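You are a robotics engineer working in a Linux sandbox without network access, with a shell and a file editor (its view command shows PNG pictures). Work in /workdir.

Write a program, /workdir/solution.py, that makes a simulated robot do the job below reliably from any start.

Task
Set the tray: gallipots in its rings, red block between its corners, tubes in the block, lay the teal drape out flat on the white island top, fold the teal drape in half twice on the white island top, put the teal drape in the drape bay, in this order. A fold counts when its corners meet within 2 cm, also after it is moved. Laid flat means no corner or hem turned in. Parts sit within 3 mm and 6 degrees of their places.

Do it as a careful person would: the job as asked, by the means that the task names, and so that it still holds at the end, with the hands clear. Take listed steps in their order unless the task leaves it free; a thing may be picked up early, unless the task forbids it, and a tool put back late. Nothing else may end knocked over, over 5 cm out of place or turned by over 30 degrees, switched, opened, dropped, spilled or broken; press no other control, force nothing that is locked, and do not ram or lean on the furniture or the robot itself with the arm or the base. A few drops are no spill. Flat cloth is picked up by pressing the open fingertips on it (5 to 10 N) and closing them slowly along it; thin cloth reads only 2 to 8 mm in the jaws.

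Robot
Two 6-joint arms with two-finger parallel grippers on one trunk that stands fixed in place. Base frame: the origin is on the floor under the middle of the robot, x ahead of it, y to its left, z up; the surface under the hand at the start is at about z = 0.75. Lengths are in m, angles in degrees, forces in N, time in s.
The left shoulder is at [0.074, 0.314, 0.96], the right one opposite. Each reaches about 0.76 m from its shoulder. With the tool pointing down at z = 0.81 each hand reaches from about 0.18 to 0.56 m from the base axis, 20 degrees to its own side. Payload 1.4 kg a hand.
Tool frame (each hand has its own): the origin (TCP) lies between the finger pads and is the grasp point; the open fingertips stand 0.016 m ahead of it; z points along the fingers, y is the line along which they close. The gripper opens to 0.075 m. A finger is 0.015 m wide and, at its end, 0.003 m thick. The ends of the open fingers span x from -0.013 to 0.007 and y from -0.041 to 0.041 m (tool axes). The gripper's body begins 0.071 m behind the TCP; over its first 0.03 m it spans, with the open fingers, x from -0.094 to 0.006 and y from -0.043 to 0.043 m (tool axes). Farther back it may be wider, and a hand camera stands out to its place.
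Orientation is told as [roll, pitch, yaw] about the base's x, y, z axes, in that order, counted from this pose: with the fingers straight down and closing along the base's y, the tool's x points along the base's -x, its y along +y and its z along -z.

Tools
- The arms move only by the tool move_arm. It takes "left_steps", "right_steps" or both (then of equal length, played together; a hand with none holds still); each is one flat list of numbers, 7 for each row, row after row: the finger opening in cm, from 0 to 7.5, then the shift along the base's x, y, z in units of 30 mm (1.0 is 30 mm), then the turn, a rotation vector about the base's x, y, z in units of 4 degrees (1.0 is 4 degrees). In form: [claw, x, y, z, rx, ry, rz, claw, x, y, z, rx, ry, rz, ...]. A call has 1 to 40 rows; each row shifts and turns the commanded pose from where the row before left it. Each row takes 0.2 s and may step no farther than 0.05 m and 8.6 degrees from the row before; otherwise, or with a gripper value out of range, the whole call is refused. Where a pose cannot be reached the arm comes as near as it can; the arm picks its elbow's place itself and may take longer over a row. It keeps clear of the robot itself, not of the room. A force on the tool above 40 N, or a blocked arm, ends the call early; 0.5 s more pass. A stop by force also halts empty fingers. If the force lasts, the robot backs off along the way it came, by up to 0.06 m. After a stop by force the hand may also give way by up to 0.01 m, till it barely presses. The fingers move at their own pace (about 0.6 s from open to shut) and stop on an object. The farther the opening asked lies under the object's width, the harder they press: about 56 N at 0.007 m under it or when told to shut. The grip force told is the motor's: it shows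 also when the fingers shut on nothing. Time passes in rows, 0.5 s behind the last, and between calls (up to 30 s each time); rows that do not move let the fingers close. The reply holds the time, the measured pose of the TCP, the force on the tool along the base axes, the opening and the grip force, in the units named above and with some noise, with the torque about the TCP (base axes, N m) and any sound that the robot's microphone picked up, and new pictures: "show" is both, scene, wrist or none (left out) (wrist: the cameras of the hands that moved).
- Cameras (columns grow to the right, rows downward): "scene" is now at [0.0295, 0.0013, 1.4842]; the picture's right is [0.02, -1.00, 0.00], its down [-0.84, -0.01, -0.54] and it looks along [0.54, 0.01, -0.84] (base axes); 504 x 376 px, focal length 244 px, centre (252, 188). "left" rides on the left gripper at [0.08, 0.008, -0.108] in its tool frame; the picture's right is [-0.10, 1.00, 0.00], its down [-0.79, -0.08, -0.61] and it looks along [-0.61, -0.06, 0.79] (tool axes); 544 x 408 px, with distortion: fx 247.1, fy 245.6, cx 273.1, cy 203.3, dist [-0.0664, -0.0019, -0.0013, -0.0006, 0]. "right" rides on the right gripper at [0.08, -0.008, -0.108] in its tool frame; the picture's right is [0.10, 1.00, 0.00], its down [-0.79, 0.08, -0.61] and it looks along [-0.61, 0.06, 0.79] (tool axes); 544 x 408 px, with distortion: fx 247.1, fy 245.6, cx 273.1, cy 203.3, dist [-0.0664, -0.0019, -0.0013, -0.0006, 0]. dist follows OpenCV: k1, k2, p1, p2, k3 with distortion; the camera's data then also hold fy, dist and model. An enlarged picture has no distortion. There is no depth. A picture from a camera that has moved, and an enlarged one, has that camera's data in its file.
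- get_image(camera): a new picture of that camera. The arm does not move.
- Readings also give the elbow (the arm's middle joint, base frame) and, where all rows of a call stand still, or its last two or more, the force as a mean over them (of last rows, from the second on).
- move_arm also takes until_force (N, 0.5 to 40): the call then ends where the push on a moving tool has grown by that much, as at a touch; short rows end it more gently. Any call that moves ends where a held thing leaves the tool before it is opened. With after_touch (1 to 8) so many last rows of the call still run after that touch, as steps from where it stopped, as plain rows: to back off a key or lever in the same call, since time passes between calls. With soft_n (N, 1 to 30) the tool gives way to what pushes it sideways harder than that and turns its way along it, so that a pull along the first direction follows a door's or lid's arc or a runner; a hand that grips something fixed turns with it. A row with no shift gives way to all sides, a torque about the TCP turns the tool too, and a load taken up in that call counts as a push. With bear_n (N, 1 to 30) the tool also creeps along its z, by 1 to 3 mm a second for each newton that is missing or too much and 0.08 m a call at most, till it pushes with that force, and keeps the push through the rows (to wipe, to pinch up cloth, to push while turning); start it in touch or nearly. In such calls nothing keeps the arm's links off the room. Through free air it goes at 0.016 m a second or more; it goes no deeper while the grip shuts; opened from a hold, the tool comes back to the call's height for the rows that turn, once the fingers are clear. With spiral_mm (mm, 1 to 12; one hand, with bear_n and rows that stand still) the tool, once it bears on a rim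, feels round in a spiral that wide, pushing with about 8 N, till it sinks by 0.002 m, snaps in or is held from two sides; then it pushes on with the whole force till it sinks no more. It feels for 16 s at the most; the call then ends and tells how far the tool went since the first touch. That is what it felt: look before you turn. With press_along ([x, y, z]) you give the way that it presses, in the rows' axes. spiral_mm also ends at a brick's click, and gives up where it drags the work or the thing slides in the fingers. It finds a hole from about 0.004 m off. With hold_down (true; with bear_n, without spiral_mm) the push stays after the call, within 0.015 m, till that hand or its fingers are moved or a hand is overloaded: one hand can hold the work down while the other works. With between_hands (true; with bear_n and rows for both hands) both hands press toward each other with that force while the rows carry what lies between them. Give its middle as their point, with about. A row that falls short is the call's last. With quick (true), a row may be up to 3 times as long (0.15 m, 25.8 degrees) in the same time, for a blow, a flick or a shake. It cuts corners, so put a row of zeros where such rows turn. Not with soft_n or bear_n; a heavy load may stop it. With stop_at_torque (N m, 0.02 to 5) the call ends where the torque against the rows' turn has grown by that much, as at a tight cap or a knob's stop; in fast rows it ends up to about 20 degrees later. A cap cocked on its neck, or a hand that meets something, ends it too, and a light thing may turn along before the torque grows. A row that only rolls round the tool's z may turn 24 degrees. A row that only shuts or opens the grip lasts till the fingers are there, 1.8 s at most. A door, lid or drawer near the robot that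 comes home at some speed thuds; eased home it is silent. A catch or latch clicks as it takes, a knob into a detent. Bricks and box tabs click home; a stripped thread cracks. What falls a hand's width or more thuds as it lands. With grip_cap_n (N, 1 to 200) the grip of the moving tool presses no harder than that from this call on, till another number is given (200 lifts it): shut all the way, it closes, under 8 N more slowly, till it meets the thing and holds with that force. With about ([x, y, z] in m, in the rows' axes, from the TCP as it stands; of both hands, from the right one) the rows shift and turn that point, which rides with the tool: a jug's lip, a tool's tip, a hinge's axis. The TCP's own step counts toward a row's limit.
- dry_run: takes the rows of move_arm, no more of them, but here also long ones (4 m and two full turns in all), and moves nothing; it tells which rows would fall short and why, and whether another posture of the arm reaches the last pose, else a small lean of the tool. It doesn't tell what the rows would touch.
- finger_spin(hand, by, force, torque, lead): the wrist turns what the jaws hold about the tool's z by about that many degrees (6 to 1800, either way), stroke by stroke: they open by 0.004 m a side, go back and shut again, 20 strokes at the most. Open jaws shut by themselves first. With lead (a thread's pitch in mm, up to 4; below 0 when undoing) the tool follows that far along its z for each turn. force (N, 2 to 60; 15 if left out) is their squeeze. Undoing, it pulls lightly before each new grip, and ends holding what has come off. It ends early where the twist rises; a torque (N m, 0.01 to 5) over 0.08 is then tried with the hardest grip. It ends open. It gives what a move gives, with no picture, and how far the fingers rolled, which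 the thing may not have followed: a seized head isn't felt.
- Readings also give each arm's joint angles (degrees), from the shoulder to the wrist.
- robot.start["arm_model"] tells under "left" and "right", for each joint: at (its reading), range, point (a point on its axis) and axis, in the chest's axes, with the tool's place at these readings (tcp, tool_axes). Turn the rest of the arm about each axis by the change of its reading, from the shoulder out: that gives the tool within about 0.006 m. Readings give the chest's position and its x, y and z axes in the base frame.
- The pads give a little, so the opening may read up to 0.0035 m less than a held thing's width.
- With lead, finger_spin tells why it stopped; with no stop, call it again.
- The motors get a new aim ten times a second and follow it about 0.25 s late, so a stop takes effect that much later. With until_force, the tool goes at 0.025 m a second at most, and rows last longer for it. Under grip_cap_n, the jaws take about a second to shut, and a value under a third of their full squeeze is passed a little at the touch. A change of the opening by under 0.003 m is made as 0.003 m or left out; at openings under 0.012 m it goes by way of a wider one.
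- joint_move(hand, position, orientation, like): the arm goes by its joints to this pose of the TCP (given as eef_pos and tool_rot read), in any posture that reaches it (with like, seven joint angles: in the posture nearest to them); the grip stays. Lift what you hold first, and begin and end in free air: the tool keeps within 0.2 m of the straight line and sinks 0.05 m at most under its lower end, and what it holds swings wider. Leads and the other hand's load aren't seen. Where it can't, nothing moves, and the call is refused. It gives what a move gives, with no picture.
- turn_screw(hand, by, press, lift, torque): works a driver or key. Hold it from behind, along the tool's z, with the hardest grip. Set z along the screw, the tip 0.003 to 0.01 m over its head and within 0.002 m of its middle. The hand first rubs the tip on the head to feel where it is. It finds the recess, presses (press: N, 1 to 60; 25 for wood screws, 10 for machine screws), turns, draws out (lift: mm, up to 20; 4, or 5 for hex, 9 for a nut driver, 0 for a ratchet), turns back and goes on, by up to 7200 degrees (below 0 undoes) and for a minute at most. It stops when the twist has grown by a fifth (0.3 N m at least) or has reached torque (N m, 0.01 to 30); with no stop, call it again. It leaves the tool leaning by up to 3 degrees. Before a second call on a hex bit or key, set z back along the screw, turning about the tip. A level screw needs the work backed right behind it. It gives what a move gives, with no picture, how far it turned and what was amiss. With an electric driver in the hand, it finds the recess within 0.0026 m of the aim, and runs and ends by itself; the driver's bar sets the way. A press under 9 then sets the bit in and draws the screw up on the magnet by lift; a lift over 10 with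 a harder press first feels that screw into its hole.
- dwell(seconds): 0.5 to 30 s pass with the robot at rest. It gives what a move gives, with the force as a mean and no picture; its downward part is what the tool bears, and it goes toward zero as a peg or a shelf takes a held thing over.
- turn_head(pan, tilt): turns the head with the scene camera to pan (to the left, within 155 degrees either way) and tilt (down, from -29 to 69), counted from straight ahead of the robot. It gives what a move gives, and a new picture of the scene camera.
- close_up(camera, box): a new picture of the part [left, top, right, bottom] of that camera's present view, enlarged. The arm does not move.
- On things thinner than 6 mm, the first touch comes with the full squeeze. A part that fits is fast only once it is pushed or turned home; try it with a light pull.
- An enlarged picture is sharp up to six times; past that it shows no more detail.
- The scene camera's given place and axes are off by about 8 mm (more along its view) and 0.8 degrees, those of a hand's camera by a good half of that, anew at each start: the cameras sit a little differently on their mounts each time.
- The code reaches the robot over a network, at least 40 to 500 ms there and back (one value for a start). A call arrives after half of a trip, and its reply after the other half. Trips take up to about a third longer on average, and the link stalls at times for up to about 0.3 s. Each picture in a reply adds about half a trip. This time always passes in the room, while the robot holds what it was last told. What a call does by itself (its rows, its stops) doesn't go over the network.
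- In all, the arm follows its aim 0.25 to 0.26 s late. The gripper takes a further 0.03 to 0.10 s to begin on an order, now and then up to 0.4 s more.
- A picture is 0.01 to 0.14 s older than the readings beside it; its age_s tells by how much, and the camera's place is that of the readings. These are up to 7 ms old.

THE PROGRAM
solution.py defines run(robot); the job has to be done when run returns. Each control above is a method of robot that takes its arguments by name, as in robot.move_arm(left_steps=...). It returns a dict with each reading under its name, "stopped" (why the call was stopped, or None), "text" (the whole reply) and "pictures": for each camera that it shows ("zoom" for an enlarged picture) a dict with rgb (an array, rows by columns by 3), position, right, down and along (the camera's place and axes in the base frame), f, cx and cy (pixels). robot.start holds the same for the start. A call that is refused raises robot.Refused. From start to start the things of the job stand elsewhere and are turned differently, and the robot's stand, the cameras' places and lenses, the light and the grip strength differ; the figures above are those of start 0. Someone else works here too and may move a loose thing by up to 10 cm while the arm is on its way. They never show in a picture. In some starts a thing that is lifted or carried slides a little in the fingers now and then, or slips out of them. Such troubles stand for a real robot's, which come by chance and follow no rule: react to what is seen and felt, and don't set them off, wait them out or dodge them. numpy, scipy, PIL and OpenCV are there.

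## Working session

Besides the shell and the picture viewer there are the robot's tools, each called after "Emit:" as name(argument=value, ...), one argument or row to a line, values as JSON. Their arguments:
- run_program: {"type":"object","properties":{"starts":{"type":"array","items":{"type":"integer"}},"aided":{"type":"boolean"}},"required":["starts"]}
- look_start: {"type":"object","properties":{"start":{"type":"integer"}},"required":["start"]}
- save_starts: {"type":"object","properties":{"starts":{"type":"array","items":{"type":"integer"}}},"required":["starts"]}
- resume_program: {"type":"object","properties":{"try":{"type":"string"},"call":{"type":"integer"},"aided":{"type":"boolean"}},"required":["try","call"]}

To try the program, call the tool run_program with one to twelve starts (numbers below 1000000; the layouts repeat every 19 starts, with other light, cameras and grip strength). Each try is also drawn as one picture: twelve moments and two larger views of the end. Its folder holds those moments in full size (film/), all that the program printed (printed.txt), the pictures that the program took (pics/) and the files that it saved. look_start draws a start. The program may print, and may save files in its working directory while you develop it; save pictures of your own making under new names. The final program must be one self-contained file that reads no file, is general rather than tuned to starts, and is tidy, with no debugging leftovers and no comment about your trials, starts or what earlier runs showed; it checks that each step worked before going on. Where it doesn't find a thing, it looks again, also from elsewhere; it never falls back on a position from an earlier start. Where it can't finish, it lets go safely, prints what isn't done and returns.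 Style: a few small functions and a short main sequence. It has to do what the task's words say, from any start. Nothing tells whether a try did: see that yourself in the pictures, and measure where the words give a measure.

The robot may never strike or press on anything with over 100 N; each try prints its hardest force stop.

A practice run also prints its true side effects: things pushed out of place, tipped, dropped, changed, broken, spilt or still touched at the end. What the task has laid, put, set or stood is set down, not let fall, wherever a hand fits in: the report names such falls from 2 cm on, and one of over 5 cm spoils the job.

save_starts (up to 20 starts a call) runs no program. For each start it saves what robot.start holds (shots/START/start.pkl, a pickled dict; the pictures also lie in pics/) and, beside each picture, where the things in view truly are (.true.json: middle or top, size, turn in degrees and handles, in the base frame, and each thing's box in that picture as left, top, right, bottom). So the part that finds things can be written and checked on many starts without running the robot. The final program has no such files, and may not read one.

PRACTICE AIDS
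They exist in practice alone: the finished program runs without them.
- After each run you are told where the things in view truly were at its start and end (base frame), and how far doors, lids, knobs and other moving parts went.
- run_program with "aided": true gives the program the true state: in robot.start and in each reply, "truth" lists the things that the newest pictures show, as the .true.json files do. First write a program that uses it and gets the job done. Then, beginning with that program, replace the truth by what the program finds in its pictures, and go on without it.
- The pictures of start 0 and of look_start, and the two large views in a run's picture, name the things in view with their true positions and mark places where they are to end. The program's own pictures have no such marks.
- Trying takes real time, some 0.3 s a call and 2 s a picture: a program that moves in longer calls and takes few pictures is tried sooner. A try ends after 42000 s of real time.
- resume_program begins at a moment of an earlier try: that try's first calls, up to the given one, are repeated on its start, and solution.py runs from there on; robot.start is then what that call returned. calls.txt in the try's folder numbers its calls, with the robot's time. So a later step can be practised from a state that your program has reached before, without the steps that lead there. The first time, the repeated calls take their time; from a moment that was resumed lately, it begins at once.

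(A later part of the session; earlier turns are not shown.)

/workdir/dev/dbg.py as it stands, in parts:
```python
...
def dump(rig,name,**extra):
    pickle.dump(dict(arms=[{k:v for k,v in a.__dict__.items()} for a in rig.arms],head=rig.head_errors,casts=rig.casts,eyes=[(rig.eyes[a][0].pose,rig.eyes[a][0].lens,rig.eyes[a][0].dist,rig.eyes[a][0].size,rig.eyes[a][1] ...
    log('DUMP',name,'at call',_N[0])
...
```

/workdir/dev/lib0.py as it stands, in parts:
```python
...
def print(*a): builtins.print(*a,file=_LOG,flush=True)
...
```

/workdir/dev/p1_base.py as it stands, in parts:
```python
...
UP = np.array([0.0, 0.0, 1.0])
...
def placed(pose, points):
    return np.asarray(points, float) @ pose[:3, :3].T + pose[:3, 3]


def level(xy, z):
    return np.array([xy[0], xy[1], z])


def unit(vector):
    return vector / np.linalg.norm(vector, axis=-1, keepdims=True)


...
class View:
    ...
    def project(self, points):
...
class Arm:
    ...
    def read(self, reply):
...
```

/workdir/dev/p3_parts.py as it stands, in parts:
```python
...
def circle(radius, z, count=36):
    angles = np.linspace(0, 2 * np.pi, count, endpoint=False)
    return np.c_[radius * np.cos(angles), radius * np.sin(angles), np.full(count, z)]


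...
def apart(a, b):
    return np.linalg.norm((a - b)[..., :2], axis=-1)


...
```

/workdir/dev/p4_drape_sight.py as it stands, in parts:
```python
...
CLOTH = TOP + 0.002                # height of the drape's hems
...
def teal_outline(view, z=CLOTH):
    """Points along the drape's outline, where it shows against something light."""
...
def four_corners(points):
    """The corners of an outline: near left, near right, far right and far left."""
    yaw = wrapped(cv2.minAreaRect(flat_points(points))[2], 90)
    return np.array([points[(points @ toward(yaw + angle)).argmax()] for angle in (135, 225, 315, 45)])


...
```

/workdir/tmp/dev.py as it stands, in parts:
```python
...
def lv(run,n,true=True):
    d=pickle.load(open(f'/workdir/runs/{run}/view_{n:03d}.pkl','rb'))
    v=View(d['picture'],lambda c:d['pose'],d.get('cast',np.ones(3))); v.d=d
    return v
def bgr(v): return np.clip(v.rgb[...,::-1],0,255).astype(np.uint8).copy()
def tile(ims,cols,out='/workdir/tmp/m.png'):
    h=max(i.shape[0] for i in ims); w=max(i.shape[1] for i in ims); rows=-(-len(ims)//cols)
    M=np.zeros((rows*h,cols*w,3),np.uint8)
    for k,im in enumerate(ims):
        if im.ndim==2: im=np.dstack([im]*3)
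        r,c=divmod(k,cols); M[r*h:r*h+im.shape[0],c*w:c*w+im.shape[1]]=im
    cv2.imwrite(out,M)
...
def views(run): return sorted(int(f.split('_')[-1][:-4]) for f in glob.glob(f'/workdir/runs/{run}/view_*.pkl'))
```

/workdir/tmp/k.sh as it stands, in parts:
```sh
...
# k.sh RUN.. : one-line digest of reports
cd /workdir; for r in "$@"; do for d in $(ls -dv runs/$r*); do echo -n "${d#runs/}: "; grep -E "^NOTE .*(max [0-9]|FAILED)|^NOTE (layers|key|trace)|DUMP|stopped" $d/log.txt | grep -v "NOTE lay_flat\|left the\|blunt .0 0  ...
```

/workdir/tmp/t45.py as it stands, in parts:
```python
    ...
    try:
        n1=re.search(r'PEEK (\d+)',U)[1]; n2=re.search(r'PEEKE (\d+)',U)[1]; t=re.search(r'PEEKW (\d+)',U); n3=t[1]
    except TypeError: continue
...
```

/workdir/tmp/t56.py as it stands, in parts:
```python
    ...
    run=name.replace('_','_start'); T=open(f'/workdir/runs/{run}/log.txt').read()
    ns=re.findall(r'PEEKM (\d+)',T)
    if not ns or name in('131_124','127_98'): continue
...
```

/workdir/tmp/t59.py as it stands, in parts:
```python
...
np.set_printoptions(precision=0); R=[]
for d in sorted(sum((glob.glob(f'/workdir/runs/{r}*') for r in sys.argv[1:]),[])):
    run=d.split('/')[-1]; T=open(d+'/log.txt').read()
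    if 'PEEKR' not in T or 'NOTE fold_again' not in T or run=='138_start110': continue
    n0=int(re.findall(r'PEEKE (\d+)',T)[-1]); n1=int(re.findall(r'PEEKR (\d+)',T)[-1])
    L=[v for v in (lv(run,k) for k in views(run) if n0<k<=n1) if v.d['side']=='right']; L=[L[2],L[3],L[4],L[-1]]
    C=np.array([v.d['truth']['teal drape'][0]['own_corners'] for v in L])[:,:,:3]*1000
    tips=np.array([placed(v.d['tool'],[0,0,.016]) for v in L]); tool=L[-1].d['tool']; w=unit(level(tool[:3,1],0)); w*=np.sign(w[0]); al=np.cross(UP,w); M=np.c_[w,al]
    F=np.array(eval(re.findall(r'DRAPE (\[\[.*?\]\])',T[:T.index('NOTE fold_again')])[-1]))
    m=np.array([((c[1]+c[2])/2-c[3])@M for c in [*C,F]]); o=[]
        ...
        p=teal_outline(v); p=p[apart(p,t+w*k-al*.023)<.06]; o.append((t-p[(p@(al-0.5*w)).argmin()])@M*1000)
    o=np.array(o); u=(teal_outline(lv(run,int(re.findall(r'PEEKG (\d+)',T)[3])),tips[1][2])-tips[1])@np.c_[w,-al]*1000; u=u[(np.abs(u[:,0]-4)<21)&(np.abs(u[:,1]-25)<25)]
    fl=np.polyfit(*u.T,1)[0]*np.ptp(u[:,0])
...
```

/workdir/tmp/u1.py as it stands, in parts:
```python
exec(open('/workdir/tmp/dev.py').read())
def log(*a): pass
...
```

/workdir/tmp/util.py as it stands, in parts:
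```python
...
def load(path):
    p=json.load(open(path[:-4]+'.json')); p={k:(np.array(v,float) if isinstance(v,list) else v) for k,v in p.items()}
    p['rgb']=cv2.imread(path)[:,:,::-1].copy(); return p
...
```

View /workdir/tmp/m.png

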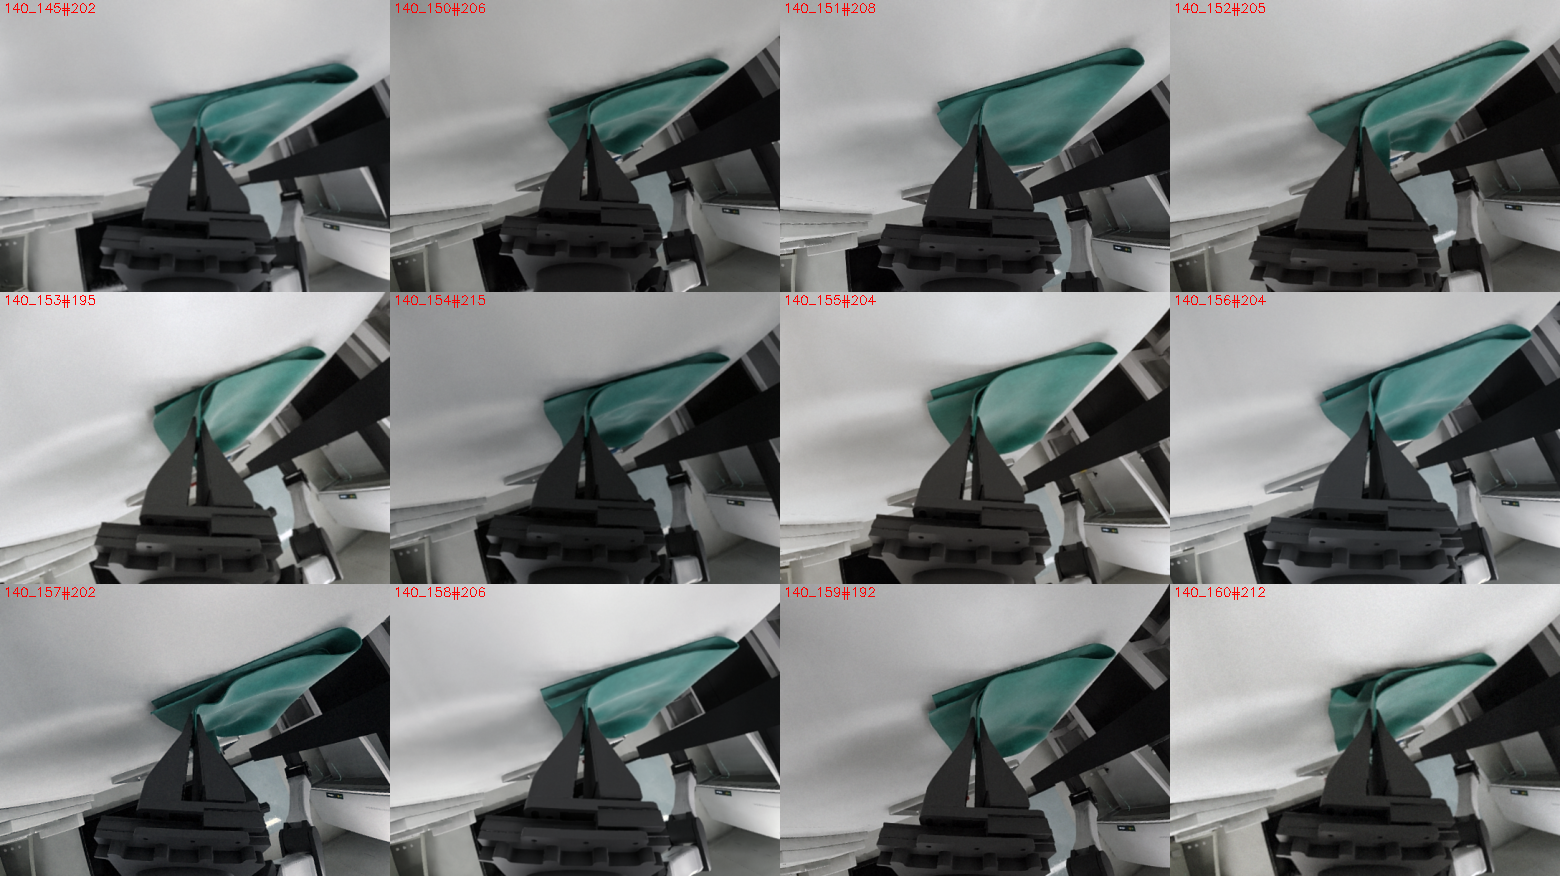

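```bash
cd /workdir && cat > tmp/u2.py <<'E'
exec(open('/workdir/tmp/dev.py').read())
import re
def log(*a): pass
ims=[]
mark,idx=sys.argv[1].split(':')
for d in sorted(sum((glob.glob(f'/workdir/runs/{r}*') for r in sys.argv[2:]),[])):
    run=d.split('/')[-1]; T=open(d+'/log.txt').read()
    n=int(re.findall(mark+r' (\d+)',T)[int(idx)]); v=lv(run,n)
    c=np.array(v.d['truth']['teal drape'][0]['own_corners'])[:,:3]
    # frame offset from the turned strip's picture
    k=int(re.findall(r'PEEK (\d+)',T[:T.index('NOTE lay_flat')])[-1]); w=lv(run,k); t=np.array(w.d['truth']['teal drape'][0]['own_corners'])[:,:3]
    off=level((four_corners(teal_outline(w))-t)[1:3].mean(0),0)
    tip=placed(v.d['arms'][1],[0,0,.016]); p=v.project(tip[None])[0]
    r=np.linalg.norm(v.project(tip[None]+[0,.06,0])[0]-p); sc=190/r
    M=np.array([[sc,0,190-p[0]*sc],[0,sc,190-p[1]*sc]])
    im=cv2.warpAffine(bgr(v),M,(380,380),flags=cv2.INTER_CUBIC)
    im=(255*(im/255.)**0.7).astype(np.uint8)
    for q,col in zip(v.project(np.vstack([c+off,tip])),[(255,0,0),(0,0,255),(0,255,255),(255,0,255),(255,255,255)]):
        cv2.circle(im,tuple(int(x) for x in M@[*q,1]),3,col,1)
    cv2.putText(im,run,(3,14),0,.5,(0,0,255)); ims.append(im)
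tile(ims,4)
E
python3 tmp/u2.py PEEKM:0 140
```

```text
(no output)
```

View /workdir/tmp/m.png

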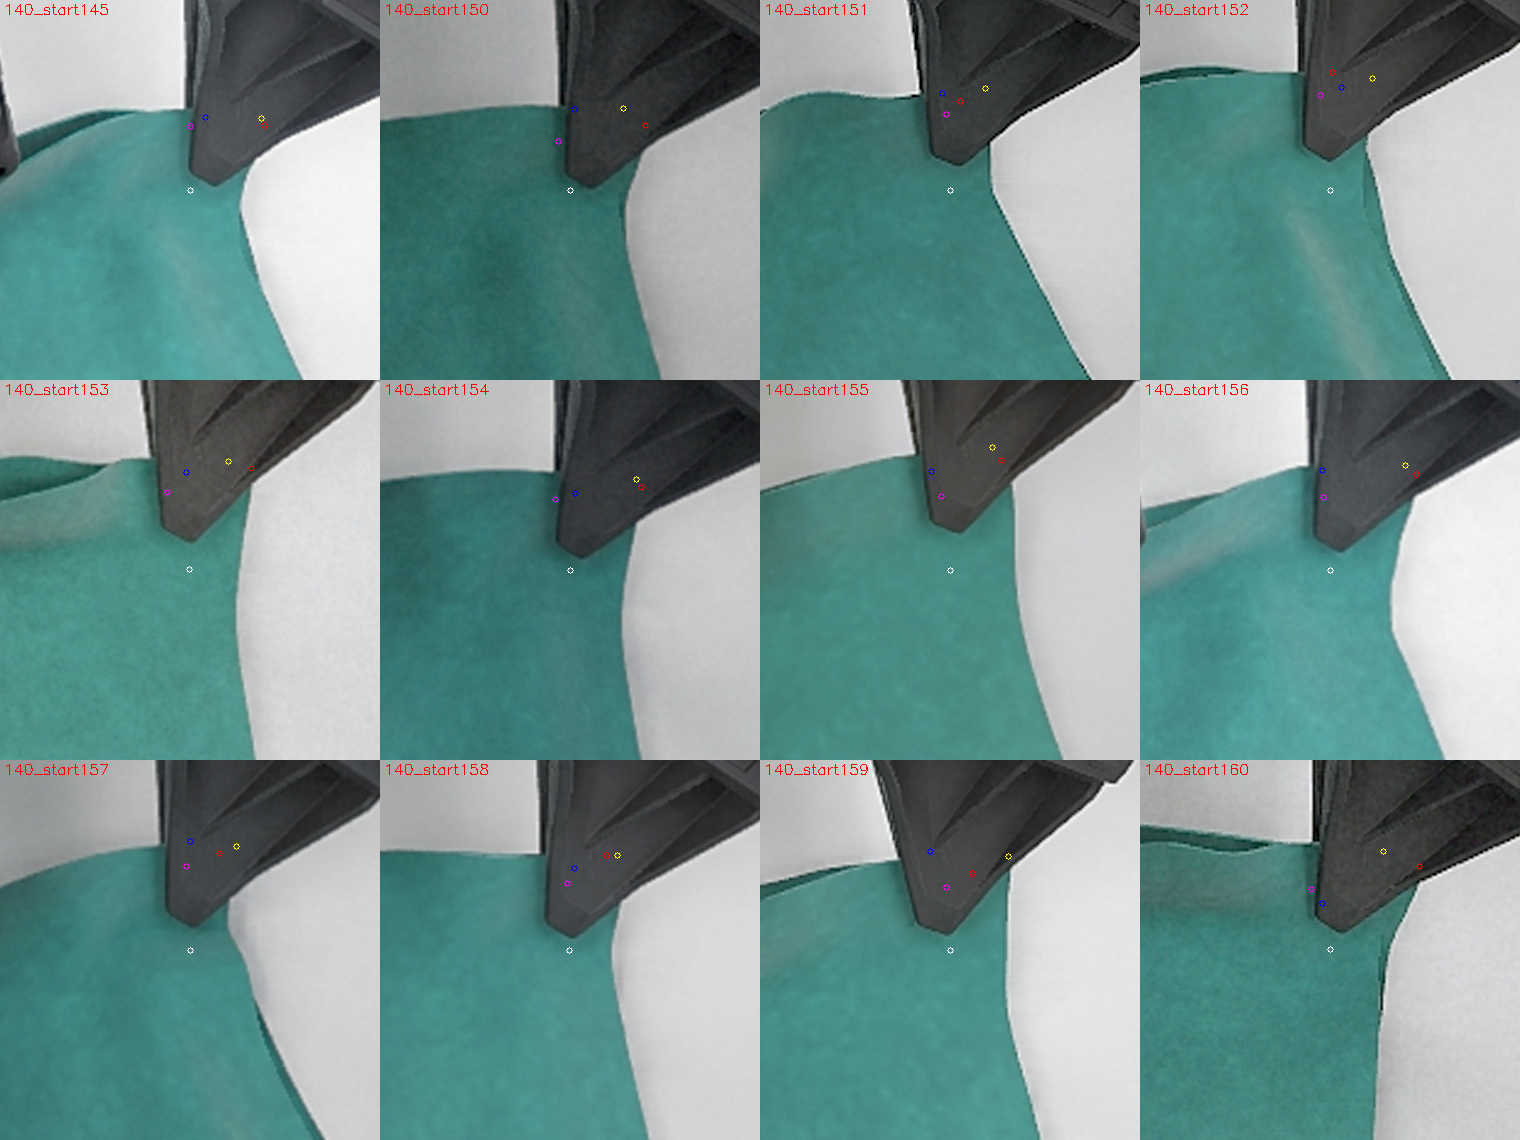

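```bash
cd /workdir && cat > tmp/u3.py <<'E'
exec(open('/workdir/tmp/dev.py').read())
import re,warnings; warnings.simplefilter('ignore')
def log(*a): pass
R=[];N=[]
for d in sorted(sum((glob.glob(f'/workdir/runs/{r}*') for r in sys.argv[1:]),[])):
    run=d.split('/')[-1]; T=open(d+'/log.txt').read()
    if 'PEEKM' not in T or 'NOTE fold_again' not in T or 'NOTE lay_flat' not in T or run=='138_start110': continue
    n=int(re.findall(r'PEEKM (\d+)',T)[-1]); v=lv(run,n)
    c=np.array(v.d['truth']['teal drape'][0]['own_corners'])[:,:3]
    k=int(re.findall(r'PEEK (\d+)',T[:T.index('NOTE lay_flat')])[-1]); w=lv(run,k); t=np.array(w.d['truth']['teal drape'][0]['own_corners'])[:,:3]
    pts=teal_outline(w); fc=four_corners(pts)
    A=np.linalg.lstsq(np.c_[t[:,:2],np.ones(4)],(fc-t)[:,:2],rcond=None)[0]; off=np.r_[np.r_[c[3,:2],1]@A,0]
    tool=v.d['arms'][1]; tip=placed(tool,[0,0,.016]); way=unit(level(tool[:3,1],0)); way*=np.sign(way[0]); al=np.cross(UP,way); M=np.c_[way,al]
    F=np.array(eval(re.findall(r'DRAPE (\[\[.*?\]\])',T[:T.index('NOTE fold_again')])[-1])); f=(F-F[3])@M
    u=(teal_outline(v,tip[2])-(c[3]+off))@M*1000; tp=(tip-c[3]-off)@M*1000
    u=u[(u[:,1]<tp[1]-3)&(u[:,0]>tp[0]-70)&(u[:,1]>tp[1]-60)]
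    u=u[u[:,0]<tp[0]+32]
    e=[np.median(u[np.abs(u[:,0]-tp[0]-s)<3,1]) for s in (5,-5,-20,-40,-60)]
    u2=u[np.abs(u[:,1]-e[0])<9]; top=u2[u2[:,0].argmax()] if len(u2) else [np.nan]*2
    r=lv(run,n+1); oy=np.nan
    if r.d['side']=='right':
        p=teal_outline(r); p=p[apart(p,tip+way*.029-al*.023)<.06]; oy=((tip-p[(p@(al-0.5*way)).argmin()])@M*1000)[1]
    R.append([f[1,1],f[2,1],f[0,1],*e,top[1],top[0],tp[1],oy]); N.append(run.replace('start',''))
R=np.array(R); np.set_printoptions(precision=1)
pickle.dump((N,R),open('/workdir/tmp/u3.pkl','wb'))
ok=~np.isnan(R[:,:-1]).any(1); print(len(R),ok.sum()); R=R[ok]
for name,y in (('mid',R[:,:2].mean(1)),('min',R[:,:2].min(1)),('B',R[:,0]),('C',R[:,1])):
    print(name,'sd',y.std().round(1),'resid',np.nanstd(y[:,None]-R[:,3:],0),'mean',np.nanmean(y[:,None]-R[:,3:],0))
    X=np.c_[R[:,3:10],np.ones(len(R))]; co=np.linalg.lstsq(X,y,rcond=None)[0]; print('   fit',co,(y-X@co).std().round(1))
E
python3 tmp/u3.py 12 13 140
```

```text
44 43
mid sd 8.3 resid [ 5.   5.7  6.7  7.8  9.4  5.4 10.7  6.   7.1] mean [  7.1   5.3   3.9   4.    5.2  10.3   7.8 -11.7 -26. ]
   fit [ 1.8 -0.8 -2.   4.2 -2.3  0.1 -0.   4. ] 4.2
min sd 7.4 resid [ 4.3  5.1  6.   7.2  8.6  5.2 10.2  5.3  6.4] mean [  4.5   2.7   1.3   1.5   2.7   7.7   5.3 -14.2 -28.6]
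   fit [ 1.6 -0.5 -1.2  1.9 -1.1  0.  -0.   2.1] 3.8
B sd 9.6 resid [ 7.1  7.8  8.6  9.8 11.2  6.4 12.7  8.6  9.7] mean [  7.5   5.7   4.3   4.5   5.7  10.7   8.2 -11.3 -25.6]
   fit [ 2.1 -2.3 -1.1  3.7 -2.1  0.5 -0.2  4.1] 5.7
C sd 8.1 resid [4.6 5.1 6.  7.  8.5 6.2 9.4 4.4 5.2] mean [  6.6   4.8   3.5   3.6   4.8   9.9   7.4 -12.1 -26.4]
   fit [ 1.4  0.6 -3.   4.6 -2.5 -0.3  0.1  4. ] 3.8
```

```bash
cd /workdir && python3 tmp/u2.py PEEKG:2 140 && cp tmp/m.png tmp/m2.png && python3 tmp/u2.py PEEKG:3 140 && python3 -c "
import cv2,numpy as np
a=cv2.imread('tmp/m2.png');b=cv2.imread('tmp/m.png')
cv2.imwrite('tmp/m.png',cv2.resize(np.hstack([a,b]),None,fx=.55,fy=.55,interpolation=cv2.INTER_AREA))"
```

```text
(no output)
```

View /workdir/tmp/m.png

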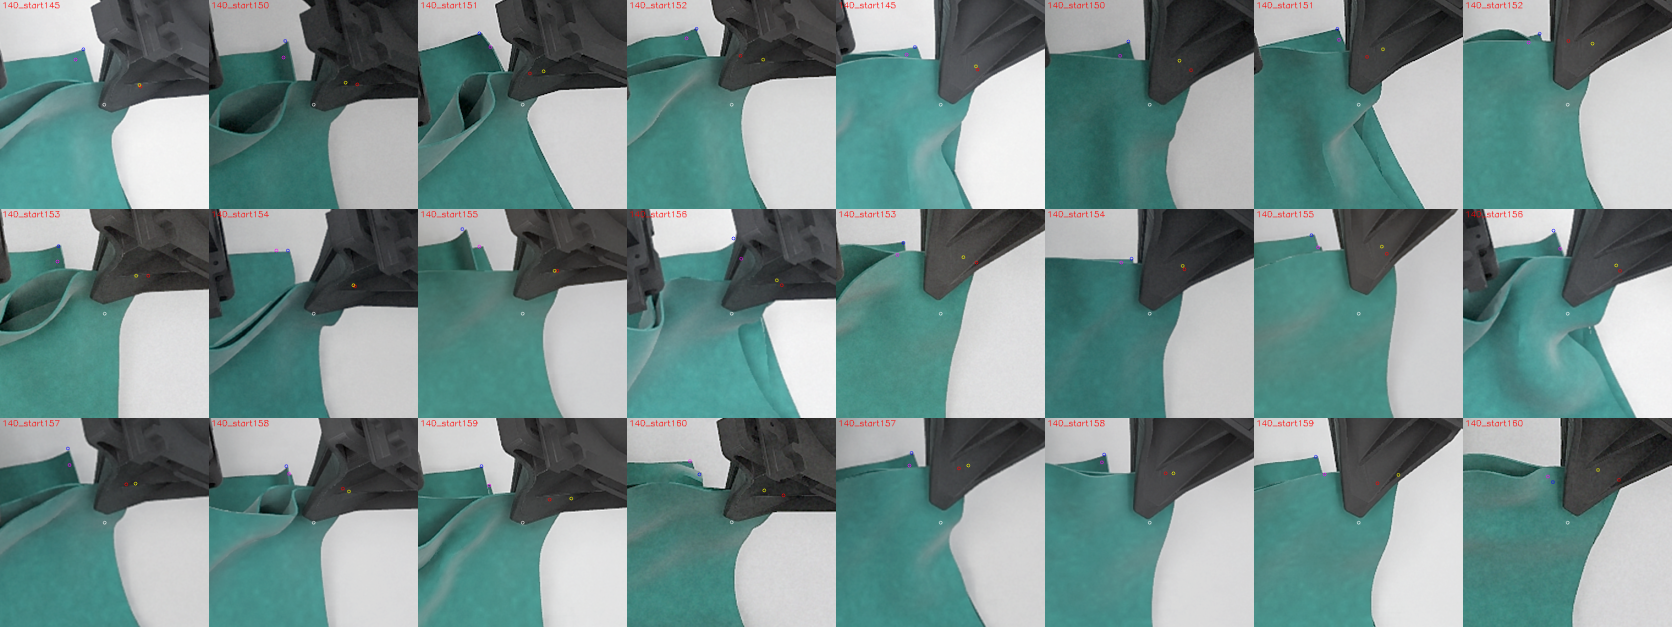

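```bash
cd /workdir && cat > tmp/u4.py <<'E'
import pickle,numpy as np,itertools
np.set_printoptions(precision=2,suppress=True,linewidth=200)
N,R=pickle.load(open('/workdir/tmp/u3.pkl','rb')); ok=~np.isnan(R).any(1); R=R[ok]; N=np.array(N)[ok]
B,C,A,e5,e_5,e20,e40,e60,ty,tx,tp,oy=R.T
F={'e5-tp':e5-tp,'ty-tp':ty-tp,'e5-e_5':e5-e_5,'e5-e20':e5-e20,'e5-e40':e5-e40,'e5-e60':e5-e60,'ty-e_5':ty-e_5,'ty-e20':ty-e20,'e20-e60':e20-e60,'e20-tp':e20-tp}
def loo(X,y):
    H=X@np.linalg.pinv(X); return ((y-H@y)/(1-np.diag(H))).std()
print(len(R),sorted(set(n[:3] for n in N)))
for name,y in (('mid-oy',(B+C)/2-oy),('mid-e5',(B+C)/2-e5)):
    if 'e5' in name: F['oy-e5']=oy-e5
    print(name,y.std().round(1))
    for k in (1,2):
        L=[]
        for c in itertools.combinations(F,k):
            X=np.c_[np.array([F[i] for i in c]).T,np.ones(len(y))]; L.append((round(loo(X,y),2),c,np.linalg.lstsq(X,y,rcond=None)[0]))
        for l in sorted(L,key=lambda l:l[0])[:4]: print('  ',*l)
E
python3 tmp/u4.py
```

```text
43 ['127', '131', '138', '140']
mid-oy 7.1
   6.36 ('e5-e_5',) [  2.62 -21.31]
   6.38 ('e5-e40',) [  0.87 -23.4 ]
   6.4 ('e5-e60',) [  0.62 -24.9 ]
   6.43 ('e5-e20',) [  1.27 -22.  ]
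   6.17 ('ty-tp', 'e5-e60') [  0.36   0.45 -17.28]
   6.22 ('ty-tp', 'e5-e40') [  0.35   0.63 -16.45]
   6.23 ('ty-tp', 'e5-e20') [  0.36   0.93 -15.13]
   6.29 ('ty-tp', 'e5-e_5') [  0.32   1.91 -15.47]
mid-e5 5.0
   4.49 ('e20-tp',) [-0.49 -0.58]
   4.68 ('e5-e60',) [0.36 7.69]
   4.76 ('e20-e60',) [0.52 6.35]
   4.77 ('e5-e40',) [0.46 8.43]
   4.32 ('e5-e60', 'e20-tp') [ 0.25 -0.39  1.36]
   4.33 ('e5-tp', 'e5-e60') [-0.38  0.41  0.68]
   4.34 ('e5-tp', 'e5-e_5') [-0.48  1.84  1.37]
   4.34 ('e20-e60', 'e20-tp') [ 0.38 -0.42  0.07]
```

```bash
cd /workdir && cat > tmp/u5.py <<'E'
exec(open('/workdir/tmp/dev.py').read())
import re,warnings; warnings.simplefilter('ignore')
def log(*a): pass
R=[];N=[]; np.set_printoptions(precision=0)
for d in sorted(sum((glob.glob(f'/workdir/runs/{r}*') for r in sys.argv[1:]),[])):
    run=d.split('/')[-1]; T=open(d+'/log.txt').read()
    if 'PEEKM' not in T or 'NOTE fold_again' not in T or run=='138_start110': continue
    n=int(re.findall(r'PEEKM (\d+)',T)[-1]); v=lv(run,n)
    tr=lambda v:np.array(v.d['truth']['teal drape'][0]['own_corners'])[:,:3]
    c=tr(v)
    tool=v.d['arms'][1]; tip=placed(tool,[0,0,.016]); way=unit(level(tool[:3,1],0)); way*=np.sign(way[0]); al=np.cross(UP,way); M=np.c_[way,al]
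    F=np.array(eval(re.findall(r'DRAPE (\[\[.*?\]\])',T[:T.index('NOTE fold_again')])[-1])); f=(F-F[3])@M
    u=(teal_outline(v,tip[2])-tip)@M*1000
    u=u[(u[:,1]<-3)&(u[:,0]>-70)&(u[:,1]>-60)]
    e=[np.median(u[np.abs(u[:,0]-s)<3,1]) for s in (5,-5,-60)]
    S=[]
    for i in (1,2,3):
        g=lv(run,int(re.findall(r'PEEKG (\d+)',T)[i])); gt=placed(g.d['arms'][1],[0,0,.016])
        p=(teal_outline(g,CLOTH+0.008)-tip+level(c[3]-tr(g)[3],0))@M*1000
        p=p[np.linalg.norm(p-[28,-10],axis=1)<45]
        if not len(p): S.append([np.nan]*3); continue
        k=p[(p@[1,-0.6]).argmax()]; q=p[(p[:,0]>k[0]-10)]
        S.append([k[0],k[1],q[:,1].min()])
    S=np.array(S)
    r=lv(run,n+1); p=teal_outline(r); p=p[apart(p,tip+way*.029-al*.023)<.06]; o=((tip-p[(p@(al-0.5*way)).argmin()])@M*1000)
    y=f[1:3].mean(0)-f[0]/2
    print(run.replace('start',''),'A',f[0],'B',f[1],'C',f[2],'y',y,'e',np.array(e),'S',S.T[1],S.T[2],'res',y[1]-e[0]+S.T[2],'Sx',S.T[0],'o',o)
    R.append([y[1],y[1]-o[1],*(y[1]-e[0]+S[:,1]),*(y[1]-e[0]+S[:,2]),*(y[1]+S[:,2]),*(y[1]-2*e[0]+e[1]+S[:,2]),y[0],y[0]-o[0],*(y[0]+S[:,0])])
R=np.array(R); np.set_printoptions(precision=1); print(np.nanmean(R,0)); print(np.nanstd(R,0))
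E
python3 tmp/u5.py 138 139 140
```

```text
138_116 A [ 7. -4.] B [11.  1.] C [8. 8.] y [6. 7.] e [-27. -24. -25.] S [-24. -24. -52.] [-25. -25. -52.] res [  8.   8. -19.] Sx [34. 33. 13.] o [-23.  36.]
138_119 A [ 8. -4.] B [  8. -21.] C [  2. -22.] y [  1. -19.] e [-21. -19. -20.] S [12. 12.  7.] [10. 10.  6.] res [11. 11.  7.] Sx [46. 47. 44.] o [-25.   8.]
138_120 A [10.  4.] B [ 9. -2.] C [5. 4.] y [ 2. -1.] e [-20. -17. -16.] S [ -5.  -5. -18.] [ -6.  -6. -20.] res [14. 14. -1.] Sx [38. 38. 34.] o [-24.  26.]
138_122 A [ 1. -6.] B [ 8. -4.] C [5. 1.] y [6. 2.] e [-22. -20. -22.] S [-14. -14. -18.] [-15. -15. -20.] res [9. 9. 3.] Sx [39. 39. 34.] o [-26.  28.]
138_124 A [10. -4.] B [ 9. -4.] C [6. 3.] y [2. 2.] e [-16. -15. -20.] S [-15. -15. -14.] [-16. -16. -17.] res [2. 2. 1.] Sx [39. 39. 37.] o [-31.  28.]
138_143 A [ 7. -4.] B [17. -1.] C [12. -1.] y [11.  1.] e [-17. -15.  nan] S [-39.  -9. -11.] [-44. -10. -17.] res [-27.   7.   0.] Sx [15. 33. 30.] o [-24.  25.]
138_144 A [ 4. -5.] B [10. -4.] C [ 8. 11.] y [7. 5.] e [-31. -28. -27.] S [-22. -22. -19.] [-22. -22. -19.] res [14. 14. 17.] Sx [34. 34. 34.] o [-26.  32.]
138_148 A [ 5. -1.] B [  9. -12.] C [  5. -16.] y [  4. -13.] e [-14. -13.  -4.] S [10. 10.  9.] [9. 9. 9.] res [10. 11. 10.] Sx [39. 39. 34.] o [-25.  14.]
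138_149 A [11.  3.] B [ 12. -25.] C [  7. -19.] y [  4. -24.] e [-8. -7. -8.] S [ 20.  20. -27.] [ 18.  18. -34.] res [  3.   3. -49.] Sx [54. 55. 34.] o [-23.  15.]
138_98 A [9. 8.] B [ -9. -17.] C [ -7. -17.] y [-13. -21.] e [-24. -21. -23.] S [12. 11.  7.] [9. 9. 6.] res [12. 12.  9.] Sx [55. 56. 56.] o [-40.  10.]
139_98 A [7. 6.] B [ 8. -3.] C [8. 2.] y [ 4. -4.] e [-26. -24. -23.] S [-1. -1. -4.] [-3. -3. -6.] res [19. 19. 17.] Sx [43. 43. 42.] o [-25.  25.]
140_145 A [ 2. -5.] B [ 4. -8.] C [ 0. -5.] y [ 1. -4.] e [-17. -15. -18.] S [-15. -15. -16.] [-15. -15. -28.] res [ -2.  -2. -15.] Sx [36. 36. 34.] o [-32.  27.]
140_150 A [ 4. -6.] B [  1. -16.] C [ -4. -10.] y [ -4. -10.] e [-20. -17. -14.] S [ -7.  -7. -10.] [ -7.  -8. -11.] res [ 3.  3. -1.] Sx [34. 34. 33.] o [-27.  23.]
140_151 A [3. 2.] B [12. 12.] C [9. 4.] y [9. 7.] e [-14. -14. -27.] S [-3. -3. -8.] [ -7.  -8. -10.] res [13. 13. 11.] Sx [44. 45. 42.] o [-29.  22.]
140_152 A [ 0. -7.] B [ 9. 11.] C [-2. -3.] y [4. 7.] e [-15. -15. -23.] S [-13. -13. -24.] [-14. -15. -24.] res [ 8.  7. -2.] Sx [48. 48. 41.] o [-25.  24.]
140_153 A [ 2. -4.] B [  5. -15.] C [ 1. -7.] y [ 2. -9.] e [-17. -14.  -9.] S [ -4.  -3. -46.] [ -4.  -4. -46.] res [  4.   4. -38.] Sx [45. 45. 19.] o [-28.  19.]
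140_154 A [-1. -5.] B [  2. -13.] C [ -6. -13.] y [ -2. -11.] e [-20. -16.  -9.] S [-10. -11. -16.] [-12. -12. -17.] res [-3. -3. -8.] Sx [29. 29. 31.] o [-28.  21.]
140_155 A [5. 4.] B [ 6. -3.] C [ 5. -1.] y [ 3. -4.] e [-22. -20. -17.] S [-2. -3. -7.] [ -3.  -3. -10.] res [15. 15.  8.] Sx [48. 48. 44.] o [-27.  25.]
140_156 A [5. 0.] B [  6. -10.] C [ 0. -6.] y [ 0. -8.] e [-22. -19. -21.] S [-4. -4. -6.] [-6. -4. -7.] res [ 9. 10.  8.] Sx [46. 45. 44.] o [-30.  25.]
140_157 A [ 3. -1.] B [6. 6.] C [2. 1.] y [2. 4.] e [-14. -16. -27.] S [-7. -7. -9.] [ -8.  -9. -21.] res [ 9.  9. -3.] Sx [46. 46. 44.] o [-29.  23.]
140_158 A [-3. -3.] B [ 2. -3.] C [-4. -6.] y [ 1. -3.] e [-15. -12. -11.] S [ -6.  -6. -10.] [ -8.  -8. -10.] res [3. 3. 1.] Sx [35. 34. 35.] o [-28.  22.]
140_159 A [7. 5.] B [5. 4.] C [ 1. -3.] y [-0. -2.] e [-19. -17. -15.] S [ -3.  -3. -50.] [ -4.  -4. -50.] res [ 14.  14. -33.] Sx [42. 42. 19.] o [-30.  25.]
140_160 A [-2. -1.] B [  4. -20.] C [  1. -14.] y [  3. -16.] e [-21. -17.  -3.] S [ -2.  -2. -44.] [ -7.  -7. -44.] res [ -2.  -2. -39.] Sx [27. 27. 18.] o [-26.  25.]
[ -4.9 -27.8   8.1   9.3  -2.5   6.3   7.9  -5.  -12.9 -11.3 -24.2   8.4   9.9  -2.9   2.3  29.8  42.2  43.   37. ]
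[ 9.   5.8  8.6  5.9 18.1  9.2  5.8 18.1  8.9  6.  16.9  9.1  5.7 18.   4.6  3.1  8.1  7.4  9.4]
```

```bash
cd /workdir && cat > tmp/u6.py <<'E'
exec(open('/workdir/tmp/dev.py').read())
import re
def log(*a): pass
ims=[]; idx=int(sys.argv[1])
N,R=pickle.load(open('/workdir/tmp/u3.pkl','rb'))
for d in sorted(sum((glob.glob(f'/workdir/runs/{r}*') for r in sys.argv[2:]),[])):
    run=d.split('/')[-1]; T=open(d+'/log.txt').read()
    if run.replace('start','') not in N: continue
    r=R[N.index(run.replace('start',''))]
    n0=int(re.findall(r'PEEKE (\d+)',T)[-1]); n1=int(re.findall(r'PEEKR (\d+)',T)[-1])
    L=[v for v in (lv(run,k) for k in views(run) if n0<k<=n1) if v.d['side']=='right']; v=L[idx]
    tip=placed(v.d['arms'][1],[0,0,.016]); p=v.project(tip[None])[0]; sc=3.2
    M=np.array([[sc,0,130-p[0]*sc],[0,sc,170-p[1]*sc]])
    im=cv2.warpAffine(bgr(v),M,(260,380),flags=cv2.INTER_CUBIC)
    im=(255*(im/255.)**0.6).astype(np.uint8)
    res=r[:2]-r[-1]+26
    cv2.putText(im,run.replace('start','')+' %d %d'%tuple(res),(3,14),0,.5,(0,0,255)); ims.append((res.mean(),im))
tile([i for _,i in sorted(ims,key=lambda x:x[0])],6)
E
python3 tmp/u6.py -1 140; cp tmp/m.png tmp/m2.png; python3 tmp/u6.py 1 140;python3 -c "
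import cv2,numpy as np
a=cv2.imread('tmp/m2.png');b=cv2.imread('tmp/m.png')
cv2.imwrite('tmp/m.png',cv2.resize(np.vstack([a,b]),None,fx=.9,fy=.9,interpolation=cv2.INTER_AREA))"
```

```text
(no output)
```

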